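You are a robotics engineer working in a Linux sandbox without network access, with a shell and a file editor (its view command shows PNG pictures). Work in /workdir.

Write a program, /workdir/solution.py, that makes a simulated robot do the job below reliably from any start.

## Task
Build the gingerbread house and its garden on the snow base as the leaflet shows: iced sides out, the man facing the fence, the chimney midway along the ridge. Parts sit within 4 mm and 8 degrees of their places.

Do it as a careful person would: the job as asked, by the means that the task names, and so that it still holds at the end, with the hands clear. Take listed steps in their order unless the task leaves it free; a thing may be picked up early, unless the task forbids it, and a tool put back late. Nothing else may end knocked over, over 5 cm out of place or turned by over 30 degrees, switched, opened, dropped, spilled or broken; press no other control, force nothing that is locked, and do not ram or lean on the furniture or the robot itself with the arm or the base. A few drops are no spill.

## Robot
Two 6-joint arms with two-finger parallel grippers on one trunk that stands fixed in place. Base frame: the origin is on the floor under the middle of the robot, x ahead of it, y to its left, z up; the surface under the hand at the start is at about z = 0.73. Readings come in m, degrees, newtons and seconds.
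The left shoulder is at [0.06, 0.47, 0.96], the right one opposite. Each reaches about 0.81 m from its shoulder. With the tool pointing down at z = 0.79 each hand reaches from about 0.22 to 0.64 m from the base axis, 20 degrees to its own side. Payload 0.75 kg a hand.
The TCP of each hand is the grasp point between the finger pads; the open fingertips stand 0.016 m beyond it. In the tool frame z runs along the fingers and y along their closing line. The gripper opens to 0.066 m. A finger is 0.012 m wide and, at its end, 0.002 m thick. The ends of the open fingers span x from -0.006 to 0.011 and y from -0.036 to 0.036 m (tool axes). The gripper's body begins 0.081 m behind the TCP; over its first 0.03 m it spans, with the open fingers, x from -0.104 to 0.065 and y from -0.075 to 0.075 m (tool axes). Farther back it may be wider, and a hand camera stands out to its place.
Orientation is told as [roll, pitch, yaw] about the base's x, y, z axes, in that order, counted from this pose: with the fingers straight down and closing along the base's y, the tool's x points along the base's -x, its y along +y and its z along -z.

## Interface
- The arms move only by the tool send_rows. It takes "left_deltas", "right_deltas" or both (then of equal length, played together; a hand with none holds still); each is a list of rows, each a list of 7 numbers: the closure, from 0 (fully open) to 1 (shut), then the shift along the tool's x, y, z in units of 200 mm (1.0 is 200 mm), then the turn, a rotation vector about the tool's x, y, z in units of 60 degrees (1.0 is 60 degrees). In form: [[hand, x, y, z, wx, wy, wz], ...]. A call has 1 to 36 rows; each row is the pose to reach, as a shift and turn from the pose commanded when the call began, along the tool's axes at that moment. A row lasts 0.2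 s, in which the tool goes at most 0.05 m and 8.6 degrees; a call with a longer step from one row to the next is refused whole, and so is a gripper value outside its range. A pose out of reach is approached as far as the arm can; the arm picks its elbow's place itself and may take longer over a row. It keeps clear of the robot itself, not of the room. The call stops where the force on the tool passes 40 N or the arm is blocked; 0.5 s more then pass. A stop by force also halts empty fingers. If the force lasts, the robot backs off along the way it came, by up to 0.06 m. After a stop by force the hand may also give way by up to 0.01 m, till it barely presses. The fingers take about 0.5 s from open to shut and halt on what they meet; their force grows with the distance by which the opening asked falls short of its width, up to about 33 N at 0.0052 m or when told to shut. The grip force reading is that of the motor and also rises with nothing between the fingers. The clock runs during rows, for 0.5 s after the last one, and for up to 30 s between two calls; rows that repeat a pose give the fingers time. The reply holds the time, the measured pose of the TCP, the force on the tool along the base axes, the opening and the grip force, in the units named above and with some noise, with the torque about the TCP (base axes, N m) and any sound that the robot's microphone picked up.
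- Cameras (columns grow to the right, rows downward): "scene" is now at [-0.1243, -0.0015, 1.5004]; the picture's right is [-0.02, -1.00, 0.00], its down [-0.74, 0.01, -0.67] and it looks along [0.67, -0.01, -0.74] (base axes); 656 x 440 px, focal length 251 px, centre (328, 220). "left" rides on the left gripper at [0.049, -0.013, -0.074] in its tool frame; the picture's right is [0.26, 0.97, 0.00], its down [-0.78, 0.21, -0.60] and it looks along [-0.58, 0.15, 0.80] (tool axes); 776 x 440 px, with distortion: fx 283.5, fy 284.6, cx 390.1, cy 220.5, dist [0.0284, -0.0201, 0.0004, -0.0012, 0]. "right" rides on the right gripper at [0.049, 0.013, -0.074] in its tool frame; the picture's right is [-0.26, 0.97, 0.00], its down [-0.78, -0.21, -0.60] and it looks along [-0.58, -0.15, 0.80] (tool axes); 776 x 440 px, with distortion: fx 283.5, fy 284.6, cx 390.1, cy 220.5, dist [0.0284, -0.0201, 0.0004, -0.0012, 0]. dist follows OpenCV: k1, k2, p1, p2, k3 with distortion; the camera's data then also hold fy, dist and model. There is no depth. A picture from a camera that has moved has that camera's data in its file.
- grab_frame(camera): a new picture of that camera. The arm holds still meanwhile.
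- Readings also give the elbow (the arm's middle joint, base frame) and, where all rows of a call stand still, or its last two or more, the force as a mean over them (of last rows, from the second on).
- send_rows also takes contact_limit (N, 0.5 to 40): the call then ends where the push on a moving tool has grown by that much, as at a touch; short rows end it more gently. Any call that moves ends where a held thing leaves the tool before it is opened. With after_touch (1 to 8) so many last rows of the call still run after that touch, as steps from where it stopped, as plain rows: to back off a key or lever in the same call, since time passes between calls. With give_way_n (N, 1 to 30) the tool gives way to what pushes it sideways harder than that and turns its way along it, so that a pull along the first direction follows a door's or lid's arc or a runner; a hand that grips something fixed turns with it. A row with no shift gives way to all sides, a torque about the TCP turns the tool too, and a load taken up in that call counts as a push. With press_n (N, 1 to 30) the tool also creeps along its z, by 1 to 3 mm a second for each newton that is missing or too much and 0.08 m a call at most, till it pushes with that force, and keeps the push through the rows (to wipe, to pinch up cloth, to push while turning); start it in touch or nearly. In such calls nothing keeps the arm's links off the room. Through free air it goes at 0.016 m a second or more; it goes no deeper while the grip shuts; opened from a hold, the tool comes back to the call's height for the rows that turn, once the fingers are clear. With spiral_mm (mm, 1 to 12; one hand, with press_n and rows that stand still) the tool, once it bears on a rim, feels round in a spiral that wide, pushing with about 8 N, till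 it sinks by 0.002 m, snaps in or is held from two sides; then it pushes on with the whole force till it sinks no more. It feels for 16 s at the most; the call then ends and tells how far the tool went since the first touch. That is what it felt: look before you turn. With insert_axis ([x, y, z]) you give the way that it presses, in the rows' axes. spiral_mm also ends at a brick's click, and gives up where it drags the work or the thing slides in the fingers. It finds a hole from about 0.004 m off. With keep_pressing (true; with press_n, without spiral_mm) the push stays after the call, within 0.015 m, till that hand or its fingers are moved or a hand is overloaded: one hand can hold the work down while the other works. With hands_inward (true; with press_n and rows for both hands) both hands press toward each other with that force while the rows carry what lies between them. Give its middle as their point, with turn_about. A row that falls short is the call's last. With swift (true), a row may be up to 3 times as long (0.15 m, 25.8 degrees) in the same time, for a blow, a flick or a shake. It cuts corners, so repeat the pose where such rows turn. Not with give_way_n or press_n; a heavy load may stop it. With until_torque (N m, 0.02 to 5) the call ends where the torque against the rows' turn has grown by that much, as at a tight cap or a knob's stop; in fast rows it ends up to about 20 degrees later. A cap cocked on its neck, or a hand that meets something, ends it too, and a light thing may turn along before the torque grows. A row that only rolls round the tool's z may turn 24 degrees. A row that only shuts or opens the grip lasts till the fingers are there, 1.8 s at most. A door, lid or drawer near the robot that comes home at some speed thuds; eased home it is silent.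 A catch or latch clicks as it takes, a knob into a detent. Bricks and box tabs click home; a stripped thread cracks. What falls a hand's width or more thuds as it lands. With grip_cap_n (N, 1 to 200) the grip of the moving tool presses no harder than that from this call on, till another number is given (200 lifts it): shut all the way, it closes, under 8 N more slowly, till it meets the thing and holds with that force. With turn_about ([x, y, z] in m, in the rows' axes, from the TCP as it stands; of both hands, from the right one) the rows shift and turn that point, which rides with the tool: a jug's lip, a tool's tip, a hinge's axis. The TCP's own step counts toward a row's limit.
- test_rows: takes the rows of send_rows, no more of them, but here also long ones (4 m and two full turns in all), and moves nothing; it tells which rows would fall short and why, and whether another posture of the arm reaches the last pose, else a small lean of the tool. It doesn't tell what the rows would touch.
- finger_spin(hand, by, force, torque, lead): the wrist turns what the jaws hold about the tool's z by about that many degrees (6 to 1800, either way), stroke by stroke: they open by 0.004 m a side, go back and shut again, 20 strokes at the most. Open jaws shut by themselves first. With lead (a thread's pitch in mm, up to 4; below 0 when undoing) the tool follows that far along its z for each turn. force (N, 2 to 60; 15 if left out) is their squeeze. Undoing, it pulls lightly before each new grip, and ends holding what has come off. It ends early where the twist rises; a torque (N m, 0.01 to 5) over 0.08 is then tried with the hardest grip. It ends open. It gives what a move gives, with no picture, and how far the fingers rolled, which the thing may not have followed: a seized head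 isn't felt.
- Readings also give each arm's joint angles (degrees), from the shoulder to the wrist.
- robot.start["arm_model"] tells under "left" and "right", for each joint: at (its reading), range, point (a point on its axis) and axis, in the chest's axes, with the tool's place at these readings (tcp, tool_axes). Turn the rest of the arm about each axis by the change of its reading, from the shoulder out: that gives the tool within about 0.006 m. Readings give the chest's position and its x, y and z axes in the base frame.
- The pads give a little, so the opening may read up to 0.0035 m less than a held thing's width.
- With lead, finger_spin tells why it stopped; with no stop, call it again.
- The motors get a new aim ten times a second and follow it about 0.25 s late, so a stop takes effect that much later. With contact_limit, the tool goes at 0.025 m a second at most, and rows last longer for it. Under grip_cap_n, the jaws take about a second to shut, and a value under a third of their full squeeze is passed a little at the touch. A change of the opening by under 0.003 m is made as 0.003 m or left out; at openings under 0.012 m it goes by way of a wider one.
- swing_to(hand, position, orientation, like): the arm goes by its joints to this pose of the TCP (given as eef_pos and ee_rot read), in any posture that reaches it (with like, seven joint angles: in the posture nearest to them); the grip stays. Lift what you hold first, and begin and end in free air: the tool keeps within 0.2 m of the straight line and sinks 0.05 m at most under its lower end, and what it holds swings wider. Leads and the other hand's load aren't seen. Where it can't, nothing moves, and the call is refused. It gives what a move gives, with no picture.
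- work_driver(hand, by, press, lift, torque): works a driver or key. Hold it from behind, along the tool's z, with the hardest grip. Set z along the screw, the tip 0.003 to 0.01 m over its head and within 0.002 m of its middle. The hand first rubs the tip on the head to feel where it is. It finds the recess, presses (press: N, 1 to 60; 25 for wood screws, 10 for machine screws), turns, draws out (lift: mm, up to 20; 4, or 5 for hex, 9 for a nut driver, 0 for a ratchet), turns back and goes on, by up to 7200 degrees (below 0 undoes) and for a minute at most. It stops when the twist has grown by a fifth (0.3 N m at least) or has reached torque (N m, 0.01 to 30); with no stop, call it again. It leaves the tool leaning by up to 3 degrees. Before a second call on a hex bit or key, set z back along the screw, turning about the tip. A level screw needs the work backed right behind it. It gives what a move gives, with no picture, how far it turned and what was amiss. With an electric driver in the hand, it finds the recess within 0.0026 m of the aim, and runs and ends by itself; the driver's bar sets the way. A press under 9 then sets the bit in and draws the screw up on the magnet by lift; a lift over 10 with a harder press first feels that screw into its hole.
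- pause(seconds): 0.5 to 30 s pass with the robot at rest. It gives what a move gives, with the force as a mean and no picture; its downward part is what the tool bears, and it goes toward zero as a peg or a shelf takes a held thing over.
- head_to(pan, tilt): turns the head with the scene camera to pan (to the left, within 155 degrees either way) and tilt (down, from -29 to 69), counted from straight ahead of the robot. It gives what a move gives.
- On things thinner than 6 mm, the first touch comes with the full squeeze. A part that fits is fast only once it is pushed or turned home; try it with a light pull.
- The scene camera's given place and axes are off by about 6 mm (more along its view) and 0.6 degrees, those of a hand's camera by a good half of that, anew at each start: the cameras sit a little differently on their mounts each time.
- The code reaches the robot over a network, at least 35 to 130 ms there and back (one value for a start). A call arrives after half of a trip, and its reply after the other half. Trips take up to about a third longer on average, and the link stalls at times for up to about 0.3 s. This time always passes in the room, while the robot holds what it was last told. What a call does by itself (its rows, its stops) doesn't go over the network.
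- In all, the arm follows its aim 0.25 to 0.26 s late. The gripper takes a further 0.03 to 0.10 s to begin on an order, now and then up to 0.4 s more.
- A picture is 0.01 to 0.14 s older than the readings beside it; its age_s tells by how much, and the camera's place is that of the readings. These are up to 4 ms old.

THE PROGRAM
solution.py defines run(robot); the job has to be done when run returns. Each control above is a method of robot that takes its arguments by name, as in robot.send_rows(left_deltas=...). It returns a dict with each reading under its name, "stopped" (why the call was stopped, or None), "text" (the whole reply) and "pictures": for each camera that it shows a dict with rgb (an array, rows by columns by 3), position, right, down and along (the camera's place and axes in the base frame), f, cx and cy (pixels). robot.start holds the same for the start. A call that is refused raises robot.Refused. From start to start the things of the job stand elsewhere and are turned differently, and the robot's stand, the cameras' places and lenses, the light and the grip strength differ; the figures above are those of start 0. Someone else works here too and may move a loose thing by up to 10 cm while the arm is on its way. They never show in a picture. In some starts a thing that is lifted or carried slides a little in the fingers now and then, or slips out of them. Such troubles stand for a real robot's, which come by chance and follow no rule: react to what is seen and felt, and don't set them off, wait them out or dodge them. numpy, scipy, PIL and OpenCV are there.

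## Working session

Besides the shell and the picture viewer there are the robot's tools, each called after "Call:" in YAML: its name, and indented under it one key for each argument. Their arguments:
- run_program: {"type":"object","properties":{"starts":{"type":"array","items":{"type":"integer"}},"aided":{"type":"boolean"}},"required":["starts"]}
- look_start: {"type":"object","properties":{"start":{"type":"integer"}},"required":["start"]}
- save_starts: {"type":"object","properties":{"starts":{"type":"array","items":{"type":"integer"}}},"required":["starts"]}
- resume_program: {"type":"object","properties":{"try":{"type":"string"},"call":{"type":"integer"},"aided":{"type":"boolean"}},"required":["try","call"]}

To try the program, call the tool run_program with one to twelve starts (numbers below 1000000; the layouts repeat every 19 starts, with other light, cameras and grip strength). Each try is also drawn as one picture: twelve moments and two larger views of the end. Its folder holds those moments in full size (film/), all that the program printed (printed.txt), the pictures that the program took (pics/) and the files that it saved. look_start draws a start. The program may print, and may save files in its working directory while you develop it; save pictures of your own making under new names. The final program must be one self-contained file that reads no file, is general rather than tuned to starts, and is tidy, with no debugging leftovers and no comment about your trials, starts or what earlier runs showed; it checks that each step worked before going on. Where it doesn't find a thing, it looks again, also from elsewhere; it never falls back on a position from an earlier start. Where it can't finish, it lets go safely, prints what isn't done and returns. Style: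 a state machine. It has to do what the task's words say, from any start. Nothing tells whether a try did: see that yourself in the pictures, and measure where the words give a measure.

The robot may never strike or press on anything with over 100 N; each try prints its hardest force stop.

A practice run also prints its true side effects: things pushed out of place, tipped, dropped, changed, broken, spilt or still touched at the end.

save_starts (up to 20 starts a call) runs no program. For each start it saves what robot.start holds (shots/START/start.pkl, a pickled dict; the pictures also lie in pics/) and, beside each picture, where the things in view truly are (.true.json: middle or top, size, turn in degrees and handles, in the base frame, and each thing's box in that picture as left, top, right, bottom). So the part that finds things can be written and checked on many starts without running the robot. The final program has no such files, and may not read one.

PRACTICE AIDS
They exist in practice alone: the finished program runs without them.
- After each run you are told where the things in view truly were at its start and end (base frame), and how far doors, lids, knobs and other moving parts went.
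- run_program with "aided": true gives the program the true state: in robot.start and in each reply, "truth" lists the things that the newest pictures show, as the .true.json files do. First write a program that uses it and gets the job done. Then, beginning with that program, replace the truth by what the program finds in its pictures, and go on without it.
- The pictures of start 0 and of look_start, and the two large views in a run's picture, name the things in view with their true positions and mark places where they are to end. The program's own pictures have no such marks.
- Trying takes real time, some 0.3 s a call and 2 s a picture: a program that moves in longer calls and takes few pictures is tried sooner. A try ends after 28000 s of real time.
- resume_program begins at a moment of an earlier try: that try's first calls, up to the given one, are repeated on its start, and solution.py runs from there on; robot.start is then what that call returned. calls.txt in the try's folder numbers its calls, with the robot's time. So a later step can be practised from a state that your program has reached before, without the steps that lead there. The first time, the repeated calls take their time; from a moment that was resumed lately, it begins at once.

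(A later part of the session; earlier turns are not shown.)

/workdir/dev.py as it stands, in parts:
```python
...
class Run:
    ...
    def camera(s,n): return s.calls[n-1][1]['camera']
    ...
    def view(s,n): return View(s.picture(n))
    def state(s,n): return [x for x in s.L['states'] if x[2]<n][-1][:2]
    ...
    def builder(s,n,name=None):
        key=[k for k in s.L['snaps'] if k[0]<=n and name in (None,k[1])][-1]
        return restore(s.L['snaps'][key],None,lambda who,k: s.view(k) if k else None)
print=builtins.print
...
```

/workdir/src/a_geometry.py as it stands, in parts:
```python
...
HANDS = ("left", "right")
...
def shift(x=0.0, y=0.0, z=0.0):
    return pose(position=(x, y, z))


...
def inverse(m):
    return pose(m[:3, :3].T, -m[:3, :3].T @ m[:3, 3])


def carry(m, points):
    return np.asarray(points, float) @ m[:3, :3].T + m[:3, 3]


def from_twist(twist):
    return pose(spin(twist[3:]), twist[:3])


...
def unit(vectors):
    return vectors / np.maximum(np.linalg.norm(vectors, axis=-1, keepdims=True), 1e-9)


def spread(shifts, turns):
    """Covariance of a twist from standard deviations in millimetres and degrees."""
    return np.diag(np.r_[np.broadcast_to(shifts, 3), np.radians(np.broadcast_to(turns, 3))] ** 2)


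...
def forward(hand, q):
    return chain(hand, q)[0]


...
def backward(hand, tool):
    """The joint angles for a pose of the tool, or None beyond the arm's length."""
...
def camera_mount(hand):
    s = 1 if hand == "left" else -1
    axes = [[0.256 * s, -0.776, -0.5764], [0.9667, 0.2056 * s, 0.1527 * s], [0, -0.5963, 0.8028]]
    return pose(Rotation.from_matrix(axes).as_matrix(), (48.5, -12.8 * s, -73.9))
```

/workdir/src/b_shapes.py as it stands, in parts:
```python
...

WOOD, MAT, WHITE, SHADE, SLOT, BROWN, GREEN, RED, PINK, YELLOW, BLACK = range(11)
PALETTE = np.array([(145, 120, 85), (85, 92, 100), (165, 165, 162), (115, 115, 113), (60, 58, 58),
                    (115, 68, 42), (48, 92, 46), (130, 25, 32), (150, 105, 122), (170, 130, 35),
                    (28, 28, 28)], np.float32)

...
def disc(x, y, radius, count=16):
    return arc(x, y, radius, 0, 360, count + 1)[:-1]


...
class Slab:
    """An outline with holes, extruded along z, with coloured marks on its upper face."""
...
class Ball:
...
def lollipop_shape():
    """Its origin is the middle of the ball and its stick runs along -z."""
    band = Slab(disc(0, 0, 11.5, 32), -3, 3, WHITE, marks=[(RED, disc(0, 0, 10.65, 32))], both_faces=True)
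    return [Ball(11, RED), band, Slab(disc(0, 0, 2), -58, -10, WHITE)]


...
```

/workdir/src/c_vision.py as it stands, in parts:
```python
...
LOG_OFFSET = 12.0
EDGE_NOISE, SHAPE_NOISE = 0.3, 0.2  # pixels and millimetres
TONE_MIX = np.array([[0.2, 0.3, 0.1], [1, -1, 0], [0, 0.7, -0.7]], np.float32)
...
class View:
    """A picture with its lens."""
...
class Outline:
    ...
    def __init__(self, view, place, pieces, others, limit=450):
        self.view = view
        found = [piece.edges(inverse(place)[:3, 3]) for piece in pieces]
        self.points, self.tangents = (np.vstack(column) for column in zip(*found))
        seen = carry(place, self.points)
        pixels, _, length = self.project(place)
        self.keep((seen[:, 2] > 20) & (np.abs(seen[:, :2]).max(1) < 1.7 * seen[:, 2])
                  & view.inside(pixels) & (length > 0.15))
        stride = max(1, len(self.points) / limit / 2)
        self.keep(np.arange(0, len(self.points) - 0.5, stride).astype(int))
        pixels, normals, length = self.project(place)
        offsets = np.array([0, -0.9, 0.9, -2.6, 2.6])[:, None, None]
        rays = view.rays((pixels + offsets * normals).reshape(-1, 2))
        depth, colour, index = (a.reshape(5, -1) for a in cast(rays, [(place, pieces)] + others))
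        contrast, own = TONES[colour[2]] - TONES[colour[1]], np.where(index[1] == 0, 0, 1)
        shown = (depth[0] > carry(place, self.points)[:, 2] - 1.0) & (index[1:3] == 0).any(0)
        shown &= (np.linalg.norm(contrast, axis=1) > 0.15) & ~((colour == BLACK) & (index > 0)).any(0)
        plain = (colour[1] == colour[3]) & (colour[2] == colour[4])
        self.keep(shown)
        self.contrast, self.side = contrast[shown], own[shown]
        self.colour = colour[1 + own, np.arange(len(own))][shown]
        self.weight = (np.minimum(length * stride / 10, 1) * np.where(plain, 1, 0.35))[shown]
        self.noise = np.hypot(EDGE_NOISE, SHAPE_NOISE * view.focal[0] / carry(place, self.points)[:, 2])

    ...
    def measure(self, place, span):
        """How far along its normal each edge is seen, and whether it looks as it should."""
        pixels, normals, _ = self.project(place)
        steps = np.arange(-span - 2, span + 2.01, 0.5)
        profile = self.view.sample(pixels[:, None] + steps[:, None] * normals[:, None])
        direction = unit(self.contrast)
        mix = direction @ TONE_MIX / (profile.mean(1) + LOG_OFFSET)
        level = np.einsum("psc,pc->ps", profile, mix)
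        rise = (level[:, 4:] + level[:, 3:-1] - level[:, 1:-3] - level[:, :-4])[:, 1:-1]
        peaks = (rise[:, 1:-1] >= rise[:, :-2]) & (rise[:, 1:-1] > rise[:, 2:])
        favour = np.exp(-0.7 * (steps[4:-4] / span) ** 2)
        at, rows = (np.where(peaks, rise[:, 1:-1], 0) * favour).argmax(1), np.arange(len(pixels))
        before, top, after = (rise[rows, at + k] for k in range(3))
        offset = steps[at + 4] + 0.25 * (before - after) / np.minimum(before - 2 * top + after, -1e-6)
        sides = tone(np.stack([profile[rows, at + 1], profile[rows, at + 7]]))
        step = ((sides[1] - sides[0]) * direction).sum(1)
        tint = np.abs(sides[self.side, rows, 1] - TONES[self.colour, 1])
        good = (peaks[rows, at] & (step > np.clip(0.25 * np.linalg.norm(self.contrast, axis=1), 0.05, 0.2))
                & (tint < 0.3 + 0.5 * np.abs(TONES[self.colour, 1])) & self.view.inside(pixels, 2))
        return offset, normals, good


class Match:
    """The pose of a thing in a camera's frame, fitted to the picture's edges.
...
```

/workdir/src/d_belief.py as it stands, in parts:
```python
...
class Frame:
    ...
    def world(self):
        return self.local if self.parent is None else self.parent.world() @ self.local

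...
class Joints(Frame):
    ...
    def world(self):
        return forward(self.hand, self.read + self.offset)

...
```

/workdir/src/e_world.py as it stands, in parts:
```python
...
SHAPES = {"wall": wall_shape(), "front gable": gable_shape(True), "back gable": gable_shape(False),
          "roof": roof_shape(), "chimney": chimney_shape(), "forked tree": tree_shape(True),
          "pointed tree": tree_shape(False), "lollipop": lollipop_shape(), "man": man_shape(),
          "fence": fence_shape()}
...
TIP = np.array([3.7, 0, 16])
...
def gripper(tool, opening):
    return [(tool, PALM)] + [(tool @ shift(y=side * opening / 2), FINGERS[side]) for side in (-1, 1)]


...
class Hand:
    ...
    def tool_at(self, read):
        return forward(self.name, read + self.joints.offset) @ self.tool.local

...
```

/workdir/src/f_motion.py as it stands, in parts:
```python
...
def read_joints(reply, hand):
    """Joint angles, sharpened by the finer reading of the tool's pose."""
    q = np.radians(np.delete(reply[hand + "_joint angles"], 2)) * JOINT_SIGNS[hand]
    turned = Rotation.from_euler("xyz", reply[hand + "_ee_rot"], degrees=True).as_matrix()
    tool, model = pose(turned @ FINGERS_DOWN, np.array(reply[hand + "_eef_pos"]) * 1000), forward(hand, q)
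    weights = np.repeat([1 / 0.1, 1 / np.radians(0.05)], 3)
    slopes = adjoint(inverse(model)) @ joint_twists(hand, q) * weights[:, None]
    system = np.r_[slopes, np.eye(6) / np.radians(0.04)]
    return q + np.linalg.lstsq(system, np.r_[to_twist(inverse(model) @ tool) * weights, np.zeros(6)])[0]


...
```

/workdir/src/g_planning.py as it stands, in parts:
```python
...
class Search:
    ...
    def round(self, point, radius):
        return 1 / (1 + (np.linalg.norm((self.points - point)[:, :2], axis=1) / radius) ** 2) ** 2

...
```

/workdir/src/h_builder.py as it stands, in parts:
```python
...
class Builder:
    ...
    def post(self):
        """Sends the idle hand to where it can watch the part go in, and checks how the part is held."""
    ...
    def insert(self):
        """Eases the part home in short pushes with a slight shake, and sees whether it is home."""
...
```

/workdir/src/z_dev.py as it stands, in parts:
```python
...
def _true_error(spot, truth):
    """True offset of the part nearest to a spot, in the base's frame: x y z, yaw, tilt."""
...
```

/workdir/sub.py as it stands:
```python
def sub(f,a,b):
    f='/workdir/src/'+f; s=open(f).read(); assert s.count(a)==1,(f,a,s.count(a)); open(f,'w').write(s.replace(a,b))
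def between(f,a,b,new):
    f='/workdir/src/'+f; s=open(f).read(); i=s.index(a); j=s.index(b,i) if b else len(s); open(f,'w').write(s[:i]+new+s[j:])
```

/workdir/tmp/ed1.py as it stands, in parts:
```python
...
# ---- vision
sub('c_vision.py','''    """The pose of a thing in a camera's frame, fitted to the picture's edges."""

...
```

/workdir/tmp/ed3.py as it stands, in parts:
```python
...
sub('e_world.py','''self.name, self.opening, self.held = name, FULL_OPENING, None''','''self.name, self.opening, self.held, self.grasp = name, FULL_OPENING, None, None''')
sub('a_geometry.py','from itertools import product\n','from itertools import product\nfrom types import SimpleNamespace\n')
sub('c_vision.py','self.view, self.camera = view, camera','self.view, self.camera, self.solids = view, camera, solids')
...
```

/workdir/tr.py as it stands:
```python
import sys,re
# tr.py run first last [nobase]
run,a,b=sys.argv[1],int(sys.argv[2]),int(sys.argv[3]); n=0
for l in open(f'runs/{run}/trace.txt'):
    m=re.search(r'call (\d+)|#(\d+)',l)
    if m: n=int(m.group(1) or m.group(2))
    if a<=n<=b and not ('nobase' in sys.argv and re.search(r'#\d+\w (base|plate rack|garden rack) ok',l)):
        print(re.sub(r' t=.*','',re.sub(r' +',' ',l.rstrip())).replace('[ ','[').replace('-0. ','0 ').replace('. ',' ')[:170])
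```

```bash
cd /workdir && python3 tr.py 021_start17 88 152 | grep -v "^ base ok\|mat ok\|rack ok" | cut -c1-140; grep -h "RESULT\|^TRUE_UP\|^RELEASE" runs/021_start*/trace.txt | grep RESULT | sed 's/  */ /g'
```

```text
POST [left lollipop] call 88
 lollipop ok | #91l e18 q0.78 s26 z1.7 d2.1/0.9 | #92r e12 q0.85 s12 z1.5 d1.0/0.9
 lollipop ok | #91l e22 q0.90 s26 z0.2 d0.7/0.5 | #92r e-0 q0.78 s13 z4.8 d3.7/1.4
 held [3.2 -0.6 -4.4 -2 -1.2 0 ] 20.3
STEER [left lollipop] call 92
BRING [left lollipop] call 92
POST [left lollipop] call 94
 lollipop ok | #95l e28 q0.93 s26 z0.2 d0.0/0.3 | #96r e1 q0.78 s14 z4.7 d4.1/1.8
 held [1.5 -0.2 -1.6 -3 -2.7 -0.2] 20.3
ALIGN [left lollipop] call 96
 lollipop ok | #98l e17 q0.74 s23 z0.6 d0.2/0.1 | #99r e9 q0.80 s9 z1.4 d0.4/0.2
 seat #100 [-0.1 -0.2 11 -0.1 0.1 0.4] [0.8, 0.6, 2.3]
 line_up #100 0 [-0.1 -0.2 11 ] [-0.1 -0.2 11 ]
 held [1.3 -0.1 -1.5 -3.1 -2.9 -0.3] 20.3
INSERT [left lollipop] call 100
 seat #100 [-0.1 -0.2 11 -0.1 0.1 0.4] [0.8, 0.6, 2.3]
 seat #101 [1.5 1.4 2.2 0 -0.1 -0.4] [1.7, -1.2, 1.7]
 seat #102 [2.3 0.9 -2.1 -0.2 -0.4 -0.4] [-2.8, 3.6, 2.4]
 lollipop ok | #103l e18 q0.84 s23 z1.1 d3.4/2.7 | #104r e-0 q0.58 s7 z2.8 d1.2/2.1
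 seat #104 [-1.3 -1.7 -3.7 -1.8 1.9 -0.6]
 held [2.6 -0.2 -3.6 -3.2 -0.2 -0.5] 20.2
TRUE_UP [left lollipop] call 104
 line_up #105 1 [0.6 0.1 -3.8] [0.3 0.3 -3.9]
 lollipop ok | #106l e21 q0.83 s23 z0.3 d0.1/0.1 | #107r e-0 q0.59 s7 z2.8 d2.3/0.6
RELEASE [left lollipop] call 107
INSPECT [left lollipop] call 109
 lollipop ok | #110l e17 q0.96 s21 z1.4 d5.4/8.2 | #111r e12 q0.74 s15 z1.2 d5.4/8.8
 RESULT left lollipop False jams 1 [5.5 8.8] [-3.6 -4.1 0.3] true [-3.1 -4.3 0.5 0 10 ]
CHOOSE [left lollipop] call 111
 grasp left [-2.6 -2.6 10 166.3 68.9 0 ] 0.0 final [381.6 119.2 776.8]
APPROACH [left lollipop] call 111
 lollipop ok | #113l e23 q1.00 s16 z0.4 d0.1/0.1
 lollipop ok | #115l e22 q0.93 s19 z0.5 d0.1/0.1
GRIP [left lollipop] call 115
 lollipop ok | #120l e16 q0.87 s19 z1.8 d1.9/1.8
 held [1.4 -0.3 1.2 -1.4 1 0.1] 20.8
STEER [left lollipop] call 120
BRING [left lollipop] call 120
POST [left lollipop] call 122
 lollipop ok | #124l e10 q0.63 s19 z0.3 d0.3/0.4 | #125r e11 q0.95 s8 z0.5 d0.2/0.3
 held [1.5 -0.3 1.2 -1.5 1.4 0.1] 20.8
ALIGN [left lollipop] call 125
 lollipop ok | #127l e10 q0.62 s21 z0.6 d0.1/0.2 | #128r e9 q0.99 s6 z0.1 d0.1/0.2
 seat #129 [1.1 -0.3 9.5 -0.2 -0.1 -0.2] [-1.0, 1.4, 0.9]
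 line_up #135 6 [1.1 -0.3 9.5] [0.3 -0.2 7.9]
 held [1.6 -0.2 1.2 -1.8 1.4 0.1] 20.8
INSERT [left lollipop] call 135
 seat #135 [0.3 -0.2 7.9 -0.3 -0.2 -0.4] [-0.7, 1.1, 0.9]
 seat #136 [-0.8 0.2 0.2 0 0.1 0.1] [-0.5, -0.3, 2.4]
 lollipop ok | #137l e11 q0.62 s21 z0.2 d0.1/0.1 | #138r e5 q1.00 s3 z0.3 d0.1/0.1
 seat #138 [-0.6 0 0.2 0 0.1 0.2]
 held [1.5 -0.2 1.2 -1.8 1.3 0.1] 20.8
TRUE_UP [left lollipop] call 138
 line_up #144 6 [-0.5 0 0.2] [0.5 0 -2.9]
 lollipop ok | #145l e13 q0.65 s21 z0.2 d0.0/0.0 | #146r e4 q0.92 s2 z0.1 d0.0/0.1
RELEASE [left lollipop] call 146
INSPECT [left lollipop] call 148
 lollipop ok | #149l e24 q1.00 s19 z1.1 d3.6/5.3 | #150r e13 q0.79 s15 z1.8 d3.6/5.7
 RESULT left lollipop False jams 1 [3.6 5.8] [-3.6 -0.1 0.2] true [-4.1 0.1 0.5 0 7 ]
CHOOSE [left lollipop] call 150
 grasp left [0.5 -1.8 10.5 104.6 136.3 -9.2] 0.1 final [384.4 122.1 776.7]
APPROACH [left lollipop] call 150
 RESULT left lollipop False jams 1 [4.4 5.8] [-1.5 -4.1 0.5] true [-1.2 -3.2 0.5 0. 7. ]
 RESULT left lollipop False jams 2 [4.7 8.1] [-3.9 2.5 0.3] true [-4. 2.1 0.5 0. 9. ]
 RESULT left lollipop False jams 1 [ 5.7 10.9] [ 3.8 -4.3 -0. ] true [ 3.7 -4.6 0.5 -0. 11. ]
 RESULT left lollipop False jams 1 [ 6.3 10.5] [-4.2 -4.7 0.7] true [-4.1 -4.3 0.5 -0. 11. ]
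 RESULT left lollipop False jams 2 [3.5 6.3] [-1.2 -3.2 0.4] true [-1.2 -3.2 0.5 -0. 7. ]
 RESULT left lollipop False jams 2 [0. 0.] [0. 0. 0.] true [128.1 52.8 -21.5 0. 63. ]
 RESULT left lollipop True jams 1 [0.9 0.1] [-0.1 0. 0.9] true [-0.6 1. 0.5 0. 0. ]
 RESULT left lollipop False jams 1 [5.5 8.8] [-3.6 -4.1 0.3] true [-3.1 -4.3 0.5 0. 10. ]
 RESULT left lollipop False jams 1 [3.6 5.8] [-3.6 -0.1 0.2] true [-4.1 0.1 0.5 -0. 7. ]
 RESULT left lollipop False jams 2 [2.8 6.9] [ 2.7 -0.6 0.5] true [ 2.2 -1.3 0.5 -0. 6. ]
 RESULT left lollipop False jams 2 [0. 0.] [0. 0. 0.] true [ 3.1 7.2 -14.5 0. 81. ]
 RESULT left lollipop False jams 1 [4. 5.9] [-0.1 -3.8 1.1] true [-0.9 -3.8 0.5 -0. 7. ]
 RESULT left lollipop True jams 1 [1.4 1.2] [-0.8 1. 0.6] true [-1.1 1.2 0.5 -0. 1. ]
 RESULT right lollipop True jams 1 [0.9 0.6] [0.1 0.4 0.8] true None
 RESULT left lollipop False jams 1 [4.4 6.2] [-4.1 -1.5 0.3] true [-4.2 -1.3 0.5 -0. 8. ]
 RESULT left lollipop True jams 1 [1.2 0.6] [-0.8 0.7 0.5] true [-1.3 -0.2 0.5 -0. 0. ]
```

```bash
cd /workdir && cat > exp/lol2.py <<'E'
import sys; sys.path.insert(0,'/workdir')
from dev import *
np.set_printoptions(precision=1,suppress=True,linewidth=220)
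for name in sys.argv[1:]:
    r=Run(name); S=r.L['states']
    for k,s in enumerate(S):
        if s[0]=='release' and 'lolli' in s[1]:
            n=s[2]; b=r.builder(n+2,'inspect'); hand=b.hand; hn=hand.name; spot=b.spot; B=b.world.base.world()
            def tool(m): return inverse(B)@hand.tool_at(read_joints(r.calls[m-1][2],hn))
            last=[m for m in range(n) if r.calls[m][0]=='send_rows'][-1]+1
            T0,T1=tool(last),tool(n+1)
            def est(m0,m1):
                out=[]
                for m in range(m0,m1+1):
                    o=[o for o in r.obs if o['n']==m and o['name']=='lollipop']; ob=[o for o in r.obs if o['n']==m and o['name']=='base']
                    if o and ob:
                        L=inverse(spot.local)@inverse(ob[-1]['place'])@o[-1]['place']; out.append((r.camera(m)==hn,L[:3,3],carry(L,(0,0,-58))[:2]))
                return sorted(out,key=lambda e:-e[0])
            e=est(n-1,n); tr=lambda m: _true_error(spot,r.calls[m-1][2].get('truth',[]))
            t0,t1=tr(n),tr(n+4)
            ballT=carry(inverse(T0),spot.local[:3,3]+e[0][1])
            print(name[-2:],n,hn[0],'x',T0[:2,0],'z%.0f'%np.degrees(np.arccos(-T0[2,2])),'own',e[0][1],e[0][2],'oth',e[1][1][:2] if len(e)>1 else '','true',t0[[0,1,2,4]] if t0 is not None else None,'jump',carry(T1,TIP)-carry(T0,TIP),'inT',ballT,'=>',t1[[0,1,4]] if t1 is not None else None)
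E
python3 exp/lol2.py 021_start17 021_start0 | sed 's/  */ /g; s/\[ /[/g; s/\. / /g'
```

```text
Traceback (most recent call last):
  File "/workdir/exp/lol2.py", line 20, in <module>
    t0,t1=tr(n),tr(n+4)
          ~~^^^
  File "/workdir/exp/lol2.py", line 19, in <lambda>
    e=est(n-1,n); tr=lambda m: _true_error(spot,r.calls[m-1][2].get('truth',[]))
                               ^^^^^^^^^^^
NameError: name '_true_error' is not defined
```

```bash
cd /workdir && sed -i 's/^from dev import \*/from dev import *; from dev import _true_error/' exp/lol2.py && python3 exp/lol2.py 021_start17 021_start0 | sed 's/  */ /g; s/\[ /[/g; s/\. / /g'
```

```text
17 107 l x [-0.7 -0.4] z33 own [-0.1 -0 -0.4] [1.9 1.8] oth [-1.6 -1.2] true [-2 -0.8 0.5 2 ] jump [2.1 1.1 0.8] inT [0.8 0.5 13.7] => [-3.1 -4.3 10 ]
17 146 l x [-1 0.3] z2 own [-0.4 0.5 0.7] [-0.4 0.3] oth [-0.4 0.4] true [-1.3 -0.2 2.5 1 ] jump [3.2 -0.7 -0.1] inT [2.5 0.4 8.8] => [-4.1 0.1 7 ]
17 188 l x [-0.9 0.3] z13 own [0.4 0.5 2.8] [0.5 0.3] oth [0.4 0.4] true [0.1 -0.4 3.5 1 ] jump [0.1 -0.2 -0.1] inT [-4.8 0.4 6.4] => [2.2 -1.3 6 ]
17 259 l x [-1 -0.] z14 own [-0.3 3.5 1.8] [-0.5 1.8] oth [-0.3 3.5] true [-3 9.9 11.5 16 ] jump [-4.1 -7.1 -3.6] inT [1.1 0.2 3.2] => [3.1 7.2 81 ]
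17 322 r x [0.5 -0.5] z46 own [-0.1 1.1 0.9] [-1.1 2.8] oth [0.6 0.4] true [0.1 -0.4 0.5 1 ] jump [6.7 -0.8 -4.5] inT [1.8 -0.7 10.3] => [-0.9 -3.8 7 ]
17 363 l x [-0.9 0.3] z10 own [-0 0.1 0.5] [-0.7 0.9] oth [0 0.2] true [-0.5 0.4 0.5 1 ] jump [0.2 3 -0.1] inT [-0.3 0.6 9.8] => [-1.1 1.2 1 ]
17 411 l x [-0.7 -0.1] z42 own [0.2 -0 0.9] [0.8 0.5] oth [-0.1 -0.1] true None jump [0.3 0.3 0.2] inT [4.3 0.2 10.9] => None
17 444 l x [-1 0.] z1 own [0 0.1 3.5] [-0.1 -0 ] oth [-0.1 0.1] true [-0.6 -1 5.5 1 ] jump [0.1 -0.6 -0.2] inT [2.5 0.4 9.2] => [-4.2 -1.3 8 ]
17 475 l x [-1 0.3] z10 own [-0.3 0 0.7] [-0.8 0.5] oth [-0.3 0 ] true [-1.3 -0.2 1.5 1 ] jump [-2.5 0.3 -1.1] inT [5.5 0.3 9.2] => [-1.3 -0.2 0 ]Traceback (most recent call last):
  File "/workdir/exp/lol2.py", line 20, in <module>
    t0,t1=tr(n),tr(n+4)
                ~~^^^^^
  File "/workdir/exp/lol2.py", line 19, in <lambda>
    e=est(n-1,n); tr=lambda m: _true_error(spot,r.calls[m-1][2].get('truth',[]))
                                                ~~~~~~~^^^^^
IndexError: list index out of range
```

```bash
cd /workdir && python3 tr.py 021_start17 213 263 | grep -v "^ base ok\|mat ok\|rack ok" | cut -c1-120; python3 tr.py 021_start0 385 414 | grep -v "^ base ok\|mat ok\|rack ok" | cut -c1-120;
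```

```text
 line_up #215 6 [0 0.6 10.8] [-0.3 -0.2 10.5]
 held [1.5 -0.3 4.4 0.8 -3.2 -0.3] 20.2
INSERT [left lollipop] call 215
 seat #215 [-0.3 -0.2 10.5 -0.4 0.1 0.5] [0.0, 0.6, 1.4]
 seat #216 [0.8 5.5 7.2 1 -0.5 0.1] [1.1, 0.5, 7.7]
 seat #217 [1.5 7 7 1.5 -0.5 -0.1] [0.8, 0.2, 11.4]
 seat #218 [1 3.8 5.3 0.8 -0.1 -0.2] [-0.6, 0.8, 11.2]
 lollipop ok | #219l e13 q0.81 s16 z0.9 d2.1/0.7 | #220r e3 q0.77 s3 z0.8 d2.4/0.8
 seat #220 [0.2 3.6 8 0.6 0.7 0 ]
 held [1.8 -0.3 6.8 1.4 -3.6 -0.3] 19.9
ALIGN [left lollipop] call 220
 lollipop ok | #222l e16 q0.81 s17 z0.4 d0.1/0.1 | #223r e7 q0.96 s4 z1.3 d0.4/0.2
 seat #224 [0.8 1.1 12.3 0.3 -0.2 0.1] [0.9, -0.7, 2.5]
 line_up #230 6 [0.8 1.1 12.3] [-1.1 -0.1 9.1]
 held [1.6 -0.3 7.1 1.6 -3.7 -0.3] 19.9
INSERT [left lollipop] call 230
 seat #230 [-1.1 -0.1 9.1 0.2 0.3 -0.4] [-1.4, 1.6, 1.0]
 seat #231 [3.2 2.6 2.9 0.8 -0.2 -0.6] [-0.1, 0.0, 6.2]
 seat #232 [4 2.4 2.5 0.6 -0.4 -0.6] [-2.1, 0.9, 7.6]
 seat #233 [3.9 1.1 0.3 0.4 -0.1 -0.4] [-1.3, 0.5, 8.7]
 lollipop NO | #234l e-11 q0.04 s15 z0.2 d0.0/0.0 | #235r e-1 q0.00 s2 z0.0 d0.0/0.0
 seat #235 [3.7 1.3 0.2 0.5 -0.2 -0.2]
 held [1.6 -0.3 7.1 1.6 -3.7 -0.3] 17.8
TRUE_UP [left lollipop] call 235
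 line_up #241 6 [3.5 0.7 0.2] [-0.6 -0.2 -0.9]
 lollipop NO | #242l e-9 q0.11 s16 z0.4 d0.1/0.1 | #243r e-1 q0.14 s1 z0.1 d0.0/0.0
 line_up #249 6 [-0.6 0.3 -1 ] [-2.6 1.5 -1.6]
 lollipop NO | #250l e-9 q0.10 s15 z0.9 d0.2/0.3
 line_up #257 6 [-2.9 1.5 -1.8] [-3.5 0.5 -1.7]
 lollipop NO | #258l e-10 q0.08 s16 z0.2 d0.0/0.0 | #259r e-2 q0.00 s2 z0.0 d0.0/0.0
RELEASE [left lollipop] call 259
INSPECT [left lollipop] call 261
 lollipop NO | #262l e-13 q0.20 s17 z2.4 d9.0/13.8 | #263r e-11 q0.00 s13 z0.0 d0.0/0.0
 RESULT left lollipop False jams 2 [0 0.] [0 0 0.] true [3.1 7.2 -14.5 0 81 ]
CHOOSE [left lollipop] call 263
BEGIN_SEARCH [left lollipop] call 263
 lollipop ok | #385l e7 q0.69 s14 z1.6 d1.5/5.4 | #386r e-6 q0.00 s7 z1.6 d3.2/9.1
 seat #386 [-0.7 -3.9 1.8 3.6 3.2 -0.3]
 held [3.9 0.2 4 0.8 -8 0.1] 18.6
TRUE_UP [left lollipop] call 386
 line_up #392 6 [2.6 -7.5 1.6] [1.4 2.3 -0.6]
 lollipop ok | #393l e9 q0.78 s16 z1.9 d8.9/5.7 | #394r e1 q0.60 s2 z0.5 d8.7/5.7
 line_up #400 6 [-1.4 4.4 7.8] [-0.4 -1.1 7 ]
 lollipop ok | #401l e7 q0.59 s16 z1.3 d0.3/0.3 | #402r e-1 q0.23 s2 z0.5 d0.3/0.5
 line_up #408 6 [-0.2 -1.5 7.1] [1 0.7 6.8]
 lollipop ok | #409l e16 q0.84 s17 z1.4 d0.4/0.2 | #410r e-3 q0.00 s2 z0.2 d0.4/0.3
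RELEASE [left lollipop] call 410
INSPECT [left lollipop] call 412
 lollipop NO | #413l e-16 q0.10 s21 z1.6 d7.4/9.2 | #414r e-11 q0.00 s13 z0.0 d0.0/0.0
 RESULT left lollipop False jams 2 [0 0.] [0 0 0.] true [128.1 52.8 -21.5 0 63 ]
CHOOSE [left lollipop] call 414
BEGIN_SEARCH [left lollipop] call 414
```

```bash
cd /workdir && cat > exp/nud.py <<'E'
import sys; sys.path.insert(0,'/workdir')
from dev import *
np.set_printoptions(precision=2,suppress=True,linewidth=220)
r=Run(sys.argv[1]); hn=sys.argv[2]
for a in sys.argv[3:]:
  lo,hi=map(int,a.split('-')); print()
  for n in range(lo,hi+1):
    c=r.calls[n-1]
    if c[0]!='send_rows' or hn+'_deltas' not in c[1]: continue
    p=[x for x in r.calls[:n-1] if hn+'_joint angles' in x[2]][-1]
    q0,q1=read_joints(p[2],hn),read_joints(c[2],hn); d=np.array(c[1][hn+'_deltas'][-1][1:])*np.repeat([200,np.radians(60)],3)
    dq=backward(hn,forward(hn,q0)@from_twist(d))-q0
    print(n,len(c[1][hn+'_deltas']),'cmd',np.degrees(dq),'got',np.degrees(q1-q0),'dt%.1f'%(c[2]['t']-p[2]['t']))
E
python3 exp/nud.py 021_start17 left 129-147 209-216 224-231 | sed 's/  */ /g; s/\[ /[/g; s/-\?0\. /0 /g'
```

```text
129 2 cmd [-0.13 0.39 0.32 0.36 -0.56 -0.13] got [-0.12 0.51 0.71 0.61 -1.1 -0.01] dt1.9
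130 1 cmd [0 0 0 -0.53 -0.1 0 ] got [-0.17 0.04 -0.04 -0.22 -0.02 -0.13] dt0.7
131 1 cmd [0 0 0 0.6 -0.05 0 ] got [0 0.02 0 0.07 -0.12 0.12] dt0.8
132 1 cmd [0 0 0 0.25 0.42 0 ] got [0.01 0.02 0.04 0.23 0.24 0.01] dt0.8
133 1 cmd [0 0 0 0 -0.61 0 ] got [-0.01 0.1 0.01 0.38 -0.11 -0.2 ] dt0.8
134 1 cmd [0 0 0 -0.64 -0.24 -0.01] got [-0.01 0.01 -0.01 -0.48 -0.49 0.09] dt0.7
135 1 cmd [0 0 0 0.44 0.6 0 ] got [0.02 -0.01 -0.02 0.2 0.29 0.02] dt0.8
136 11 cmd [0.23 1.09 0.2 -0.55 -1.28 -0.12] got [0.12 0.85 0.11 -0.49 -0.93 -0.18] dt2.8
139 1 cmd [0 0 0 0.41 0.44 0 ] got [0.03 0.03 0.03 0.3 -0.04 -0.01] dt1.6
140 1 cmd [0 0 0 -0.47 0.03 0 ] got [0.02 0 0.17 -0.22 -0.02 -0.03] dt0.8
141 1 cmd [0 0 0 -0.01 -0.57 0 ] got [0.02 0.04 0.05 -0.03 -0.01 0.01] dt0.8
142 1 cmd [0 0 0 -0.03 -0.31 0 ] got [0.07 0.11 -0.05 -0.18 -0.02 0.19] dt0.7
143 1 cmd [0 0 0 -0.04 -0.29 0 ] got [0.02 0.01 -0.01 0.06 -0.21 -0.01] dt0.8
144 1 cmd [0 0 0 -0.13 -0.1 0 ] got [-0.02 0.09 -0.05 0.01 0.02 0.03] dt0.8
147 1 cmd [0 0 0 0 0 0.] got [0.02 0 0 -0.07 -0.87 -0.01] dt1.8

209 1 cmd [0.15 0.41 -0.91 -0.27 -0.21 0.17] got [0.04 0.63 -0.69 0.22 0.01 -0.51] dt1.5
210 1 cmd [0 0 0 -0.08 0.46 0 ] got [0.11 0.05 -0.08 -0.36 0 0.4 ] dt0.7
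211 1 cmd [0 0 0 -0.06 0.18 0 ] got [0.01 0.01 -0.01 -0.07 0.33 -0.01] dt0.8
212 1 cmd [0 0 0 -0.01 -0.49 0 ] got [0 -0.01 -0.01 -0.05 -0.43 -0.13] dt0.8
213 1 cmd [0 0 0 0.04 0.65 0 ] got [0.01 0.01 0 -0.06 -0.1 0.02] dt0.7
214 1 cmd [0 0 0 0.37 0.39 -0.01] got [0 0 0 0.39 0.51 -0.19] dt0.8
215 1 cmd [0 0 0 -0.57 -0.45 0.01] got [0 0 0.02 -0.22 -0.07 -0.01] dt0.8
216 10 cmd [0.09 0.88 1.09 0.08 -2.23 0.3 ] got [0.25 0.33 0.46 -0.18 -2.3 0.61] dt2.6

224 3 cmd [-0.26 2.04 0.35 0.01 -1.2 -0.1 ] got [-0.09 0.49 0.46 0.09 -1.23 -0.31] dt1.8
225 1 cmd [0 0 0 0.36 0.65 0 ] got [-0.02 0.12 0.12 0.19 0.42 0.11] dt0.8
226 1 cmd [0 0 0 -0.34 -0.76 0 ] got [0.02 0.04 -0.01 -0.28 -0.51 0.2 ] dt0.8
227 1 cmd [0 0 0 0.45 0.43 0 ] got [-0.01 -0.02 0.09 0.46 -0.01 -0.23] dt0.7
228 1 cmd [0 0 0 -0.53 -0.41 0 ] got [0.02 0.12 0.02 -0.44 0.11 0.23] dt0.8
229 1 cmd [0 0 0 0.4 -0.28 0 ] got [0 -0.04 0.03 -0.03 -0.58 0.19] dt0.8
230 1 cmd [0 0 0 0.12 0.61 -0.01] got [-0.01 0.03 -0.01 0.5 0.39 -0.3 ] dt0.8
231 11 cmd [0.03 1.28 0.27 -0.45 -1.56 0.06] got [-0.21 0.93 -0.04 -0.33 -1.66 0.19] dt3.2
```

```bash
cd /workdir && cat > tmp/q.py <<'E'
import sys; sys.path.insert(0,'/workdir')
from dev import *
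r=Run('021_start17'); D={0:[],1:[],2:[]}
print(r.calls[137][2].keys())
for i,c in enumerate(r.calls[:-3]):
    for hn in HANDS:
        if c[0]=='send_rows' and hn+'_deltas' in c[1]:
            q0=read_joints(c[2],hn); k=0
            for d in r.calls[i+1:i+3]:
                if d[0]!='grab_frame': break
                if d[1]['camera']==hn:
                    v=View(dict(d[2]['pictures'][hn],rgb=np.zeros((2,2,3)))); D[k].append(np.degrees(backward(hn,v.stated@inverse(camera_mount(hn)))-q0))
                k+=1
    # idle hand between consecutive calls
    if c[0]=='send_rows' and r.calls[i+1][0]=='send_rows':
        for hn in HANDS:
            if hn+'_deltas' not in c[1] and hn+'_deltas' not in r.calls[i+1][1]: D[2].append(np.degrees(read_joints(r.calls[i+1][2],hn)-read_joints(c[2],hn)))
for k,v in D.items(): print(k,len(v),np.sqrt(np.mean(np.square(v),0)),np.median(np.abs(v),0))
print([ (n+1,np.degrees(read_joints(r.calls[n][2],'right')).round(2).tolist()) for n in range(129,135)])
E
python3 tmp/q.py
```

```text
dict_keys(['stopped', 'text', 'taken', 'truth', 'pictures'])
0 99 [0.03 0.06 0.1  0.12 0.13 0.14] [0.02 0.04 0.07 0.08 0.1  0.1 ]
1 20 [0.02 0.05 0.12 0.17 0.09 0.16] [0.02 0.03 0.08 0.1  0.06 0.13]
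2 175 [0.02 0.02 0.02 0.05 0.03 0.04] [0.   0.01 0.01 0.   0.   0.  ]
[(130, [76.58, 25.48, 92.09, -29.91, 40.32, 52.62]), (131, [76.58, 25.49, 92.1, -29.91, 40.32, 52.62]), (132, [76.57, 25.5, 92.12, -29.91, 40.31, 52.62]), (133, [76.58, 25.48, 92.18, -29.98, 40.29, 52.65]), (134, [76.58, 25.49, 92.19, -29.99, 40.28, 52.62]), (135, [76.58, 25.5, 92.2, -29.97, 40.29, 52.62])]
```

```bash
cd /workdir && cat > tmp/q.py <<'E'
import sys; sys.path.insert(0,'/workdir')
from dev import *
A=[]
for name in ('021_start17','021_start0','018_start2'):
  r=Run(name)
  for i,c in enumerate(r.calls[:-3]):
    for hn in HANDS:
        if c[0]=='send_rows' and hn+'_deltas' in c[1] and i>5:
            q0=read_joints(c[2],hn); rows=np.array(c[1][hn+'_deltas'])[:,1:]*np.repeat([200,np.radians(60)],3)
            p=[x for x in r.calls[:i] if hn+'_joint angles' in x[2]][-1]; qs=read_joints(p[2],hn)
            Q=[qs]+[backward(hn,forward(hn,qs)@from_twist(d)) for d in rows]
            if any(q is None for q in Q): continue
            for d in r.calls[i+1:i+3]:
                if d[0]!='grab_frame': break
                if d[1]['camera']==hn:
                    v=View(dict(d[2]['pictures'][hn],rgb=np.zeros((2,2,3)))); post=np.degrees(backward(hn,v.stated@inverse(camera_mount(hn)))-q0)
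                    A.append((np.degrees(Q[-1]-Q[-2]),post,len(rows),np.abs(np.degrees(Q[-1]-Q[max(0,len(Q)-4)])).max()))
last=np.array([a[0] for a in A]); post=np.array([a[1] for a in A]); still=np.array([a[3] for a in A])
print(len(A),'mean along last way',(post*np.sign(last)).mean(0),'rms',post.std(0))
for lo,hi in ((0,.05),(.05,.5),(.5,2),(2,99)):
    m=(np.abs(last).max(1)>=lo)&(np.abs(last).max(1)<hi); print(lo,hi,m.sum(),post[m].std(0),(post*np.sign(last))[m].mean(0))
print(np.corrcoef(post.T))
E
python3 tmp/q.py
```

```text
420 mean along last way [0.   0.02 0.04 0.01 0.03 0.02] rms [0.04 0.07 0.12 0.12 0.12 0.13]
0 0.05 33 [0.04 0.05 0.08 0.11 0.09 0.11] [ 0.    0.01  0.01 -0.    0.02 -0.01]
0.05 0.5 177 [0.03 0.05 0.1  0.12 0.12 0.11] [-0.    0.01  0.03 -0.    0.03  0.  ]
0.5 2 95 [0.04 0.08 0.14 0.12 0.12 0.14] [0.   0.03 0.05 0.   0.02 0.04]
2 99 115 [0.04 0.07 0.13 0.12 0.12 0.13] [0.   0.02 0.05 0.03 0.07 0.03]
[[ 1.    0.01 -0.03 -0.59 -0.04  0.56]
 [ 0.01  1.   -0.86 -0.01  0.7   0.1 ]
 [-0.03 -0.86  1.    0.08 -0.8  -0.16]
 [-0.59 -0.01  0.08  1.    0.01 -0.88]
 [-0.04  0.7  -0.8   0.01  1.    0.08]
 [ 0.56  0.1  -0.16 -0.88  0.08  1.  ]]
```

```bash
cd /workdir && python3 crop.py 021_start17 91,98,127,145,149,222,234,445 lollipop 55 2.8 4
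```

```text
Traceback (most recent call last):
  File "/workdir/crop.py", line 5, in <module>
    os_=[o for o in r.obs if o['n']==n and sys.argv[3] in o['name']]; o=os_[-1]; px=o['px'].astype(float); c=(px.min(0)+px.max(0))/2
                                                                        ~~~^^^^
IndexError: list index out of range
```

View /workdir/tmp/m.png

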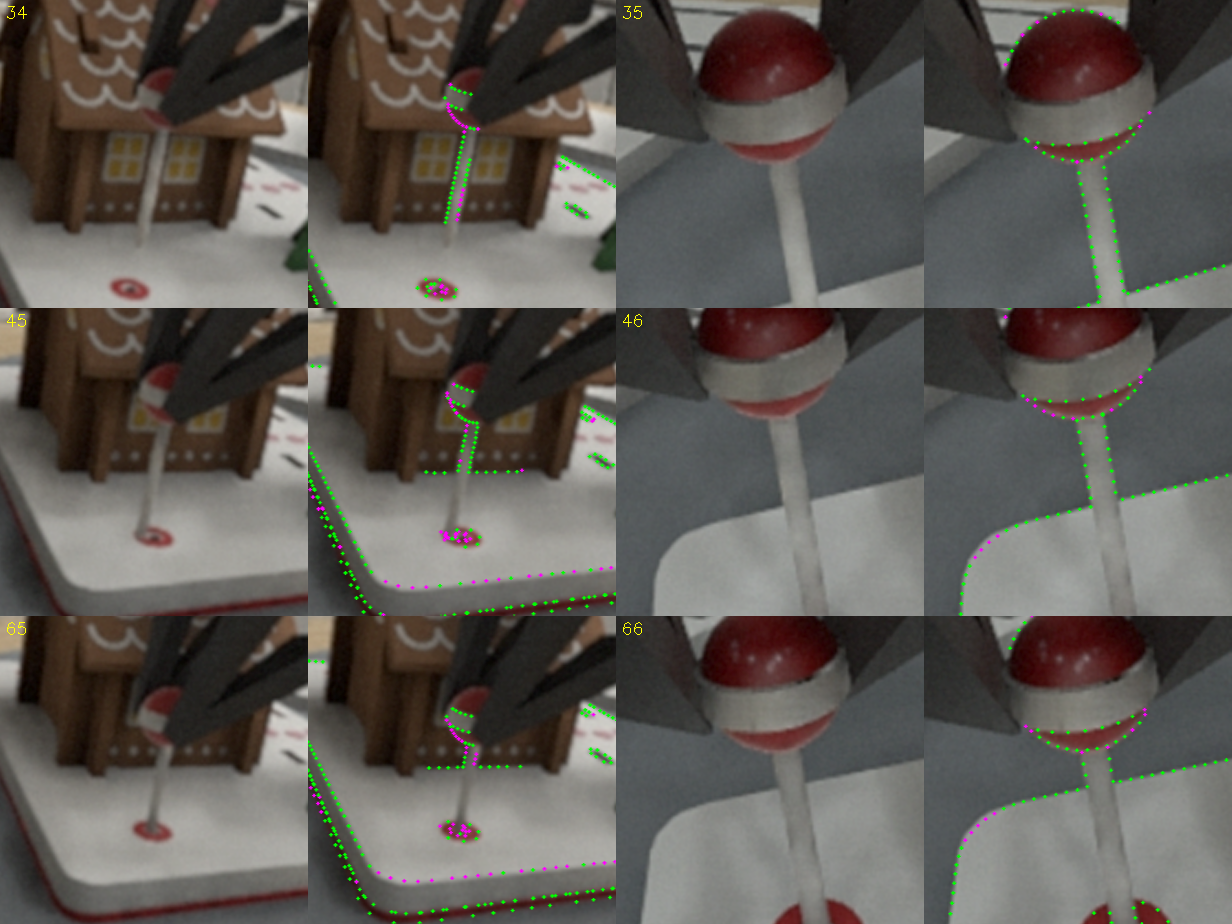

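```bash
cd /workdir && python3 crop.py 021_start17 91,98,127,145,149,234 lollipop 55 2.8 4
```

```text
(no output)
```

View /workdir/tmp/m.png

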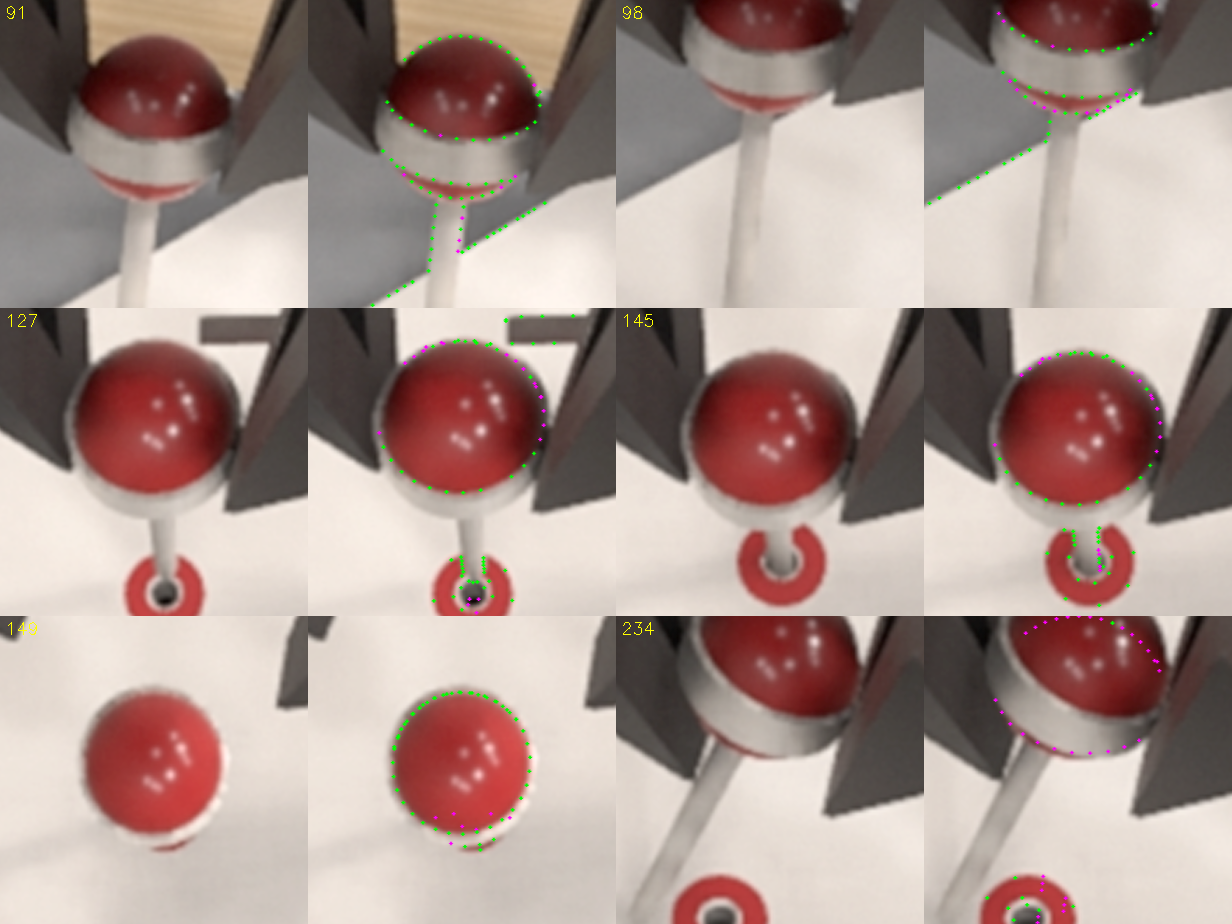

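```bash
cd /workdir && cat > exp/lol3.py <<'E'
import sys; sys.path.insert(0,'/workdir')
from dev import *; from dev import _true_error
np.set_printoptions(precision=1,suppress=True,linewidth=220)
rng=np.random.default_rng(0); R={True:[],False:[]}
for name in sys.argv[1:]:
    r=Run(name); b=r.builder(9999,'choose'); w=b.world; seen=set()
    for o in r.obs:
        n=o['n']; st=r.state(n)
        if o['name']!='lollipop' or n in seen or st[0] not in('align','insert','true_up','post') or st[1]!='left lollipop' or not o['ok']: continue
        seen.add(n); ob=[x for x in r.obs if x['n']==n and x['name']=='base']
        if not ob: continue
        v=r.view(n); cam=r.camera(n); last=[c for c in r.calls[:n] if 'left_opening' in c[2]][-1][2]
        holder=min(HANDS,key=lambda h:last[h+'_opening']); spot=b.spots[11]; Bc=ob[-1]['place']
        hand=w.hands[holder]; hand.joints.read=read_joints(last,holder)
        if cam==holder: tool=inverse(hand.camera.local)
        else:
            on=[x for x in r.obs if abs(x['n']-n)==1 and x['name']=='base']
            if not on: continue
            tool=Bc@inverse(on[-1]['place'])@inverse(hand.camera.local)
        others=[(Bc,w.base.pieces),(Bc@shift(z=-16),w.mat.pieces)]+gripper(tool,last[holder+'_opening']*1000)
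        m=Match(v,o['place'],spread(2.5,4),SHAPES['lollipop'],others,rng)
        t=_true_error(spot,r.calls[n-1][2].get('truth',[]))
        if t is None or np.linalg.norm(t[:2])>10: continue
        L=inverse(spot.local)@inverse(Bc)@m.place; e=carry(L,(0,0,-23.5))-(0,0,-23.5)-t[:3]+(0,0,.5)
        e=(Bc[:3,:3]@e); d=unit(m.place[:3,3]); sd=np.sqrt(d@m.place[:3,:3]@m.covariance[:3,:3]@m.place[:3,:3].T@d)
        R[cam==holder].append((e@d,np.linalg.norm(e-d*(e@d)),sd,m.quality,m.evidence,np.degrees(np.arccos(L[2,2]))-t[4]))
for k,v in R.items(): v=np.array(v); print('own' if k else 'watch',len(v),'depth err, lateral, claimed sd, q, e, tilt: mean',v.mean(0).round(2).tolist(),'sd',v.std(0).round(2).tolist())
E
python3 exp/lol3.py 021_start17 021_start0
python3 - <<'E'
from sub import *
sub('a_geometry.py','''WOOD, MAT, WHITE, SHADE, SLOT, BROWN, GREEN, RED, PINK, YELLOW, BLACK = range(11)''','x') if 0 else 0
E
grep -n "WOOD, MAT" src/*.py | head -2
```

```text
own 82 depth err, lateral, claimed sd, q, e, tilt: mean [1.64, 0.94, 0.86, 0.76, 12.49, -0.12] sd [1.24, 0.52, 0.31, 0.1, 5.54, 0.97]
watch 71 depth err, lateral, claimed sd, q, e, tilt: mean [-0.12, 0.95, 2.43, 0.82, 5.62, 0.96] sd [0.97, 0.87, 0.08, 0.09, 3.57, 1.52]
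src/b_shapes.py:3:WOOD, MAT, WHITE, SHADE, SLOT, BROWN, GREEN, RED, PINK, YELLOW, BLACK = range(11)
```

```bash
cd /workdir && python3 - <<'E'
from sub import *
sub('b_shapes.py','''YELLOW, BLACK = range(11)''','''YELLOW, STICK, BLACK = range(12)''')
sub('b_shapes.py','''                    (28, 28, 28)], np.float32)''','''                    (140, 140, 136), (28, 28, 28)], np.float32)''')
sub('b_shapes.py','''marks=[(RED, disc(0, 0, 10.65, 32))], both_faces=True)
    return [Ball(11, RED), band, Slab(disc(0, 0, 2), -58, -10, WHITE)]''','''marks=[(RED, disc(0, 0, 10.5, 32))], both_faces=True)
    return [Ball(10.85, RED), band, Slab(disc(0, 0, 2), -58, -10, STICK)]''')
sub('c_vision.py','''EDGE_NOISE, SHAPE_NOISE = 0.3, 0.2  # pixels and millimetres''','''EDGE_NOISE = 0.3  # pixels
SHARP_NOISE, ROUND_NOISE = 0.2, 0.35  # millimetres; a shiny ball's rim shifts with the light''')
sub('c_vision.py','''        shown &= (np.linalg.norm(contrast, axis=1) > 0.15) & ~((colour == BLACK) & (index > 0)).any(0)
''','''        strength = np.minimum(np.linalg.norm(contrast, axis=1) / 0.15, 1)
        shown &= (strength > 0.5) & ~((colour == BLACK) & (index > 0)).any(0)
''')
sub('c_vision.py','''np.where(plain, 1, 0.35))[shown]
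        self.noise = np.hypot(EDGE_NOISE, SHAPE_NOISE * view.focal[0]''','''np.where(plain, 1, 0.35) * strength)[shown]
        roughness = ROUND_NOISE if isinstance(pieces[0], Ball) else SHARP_NOISE
        self.noise = np.hypot(EDGE_NOISE, roughness * view.focal[0]''')
E
python3 exp/lol3.py 021_start17 021_start0; sed -i 's/np.linalg.norm(self.contrast, axis=1), 0.05, 0.2))/np.linalg.norm(self.contrast, axis=1), 0.03, 0.2))/' src/c_vision.py;  python3 exp/lol3.py 021_start17 021_start0
```

```text
own 82 depth err, lateral, claimed sd, q, e, tilt: mean [1.01, 0.98, 1.07, 0.8, 18.59, -0.13] sd [1.16, 0.5, 0.23, 0.08, 5.47, 0.89]
watch 71 depth err, lateral, claimed sd, q, e, tilt: mean [0.09, 0.96, 2.44, 0.81, 7.35, 0.41] sd [0.92, 0.37, 0.07, 0.12, 3.15, 0.91]
own 82 depth err, lateral, claimed sd, q, e, tilt: mean [0.97, 0.99, 1.06, 0.81, 19.22, -0.11] sd [1.14, 0.5, 0.23, 0.07, 5.54, 0.96]
watch 71 depth err, lateral, claimed sd, q, e, tilt: mean [0.09, 0.96, 2.44, 0.81, 7.47, 0.42] sd [0.92, 0.36, 0.07, 0.12, 3.18, 0.91]
```

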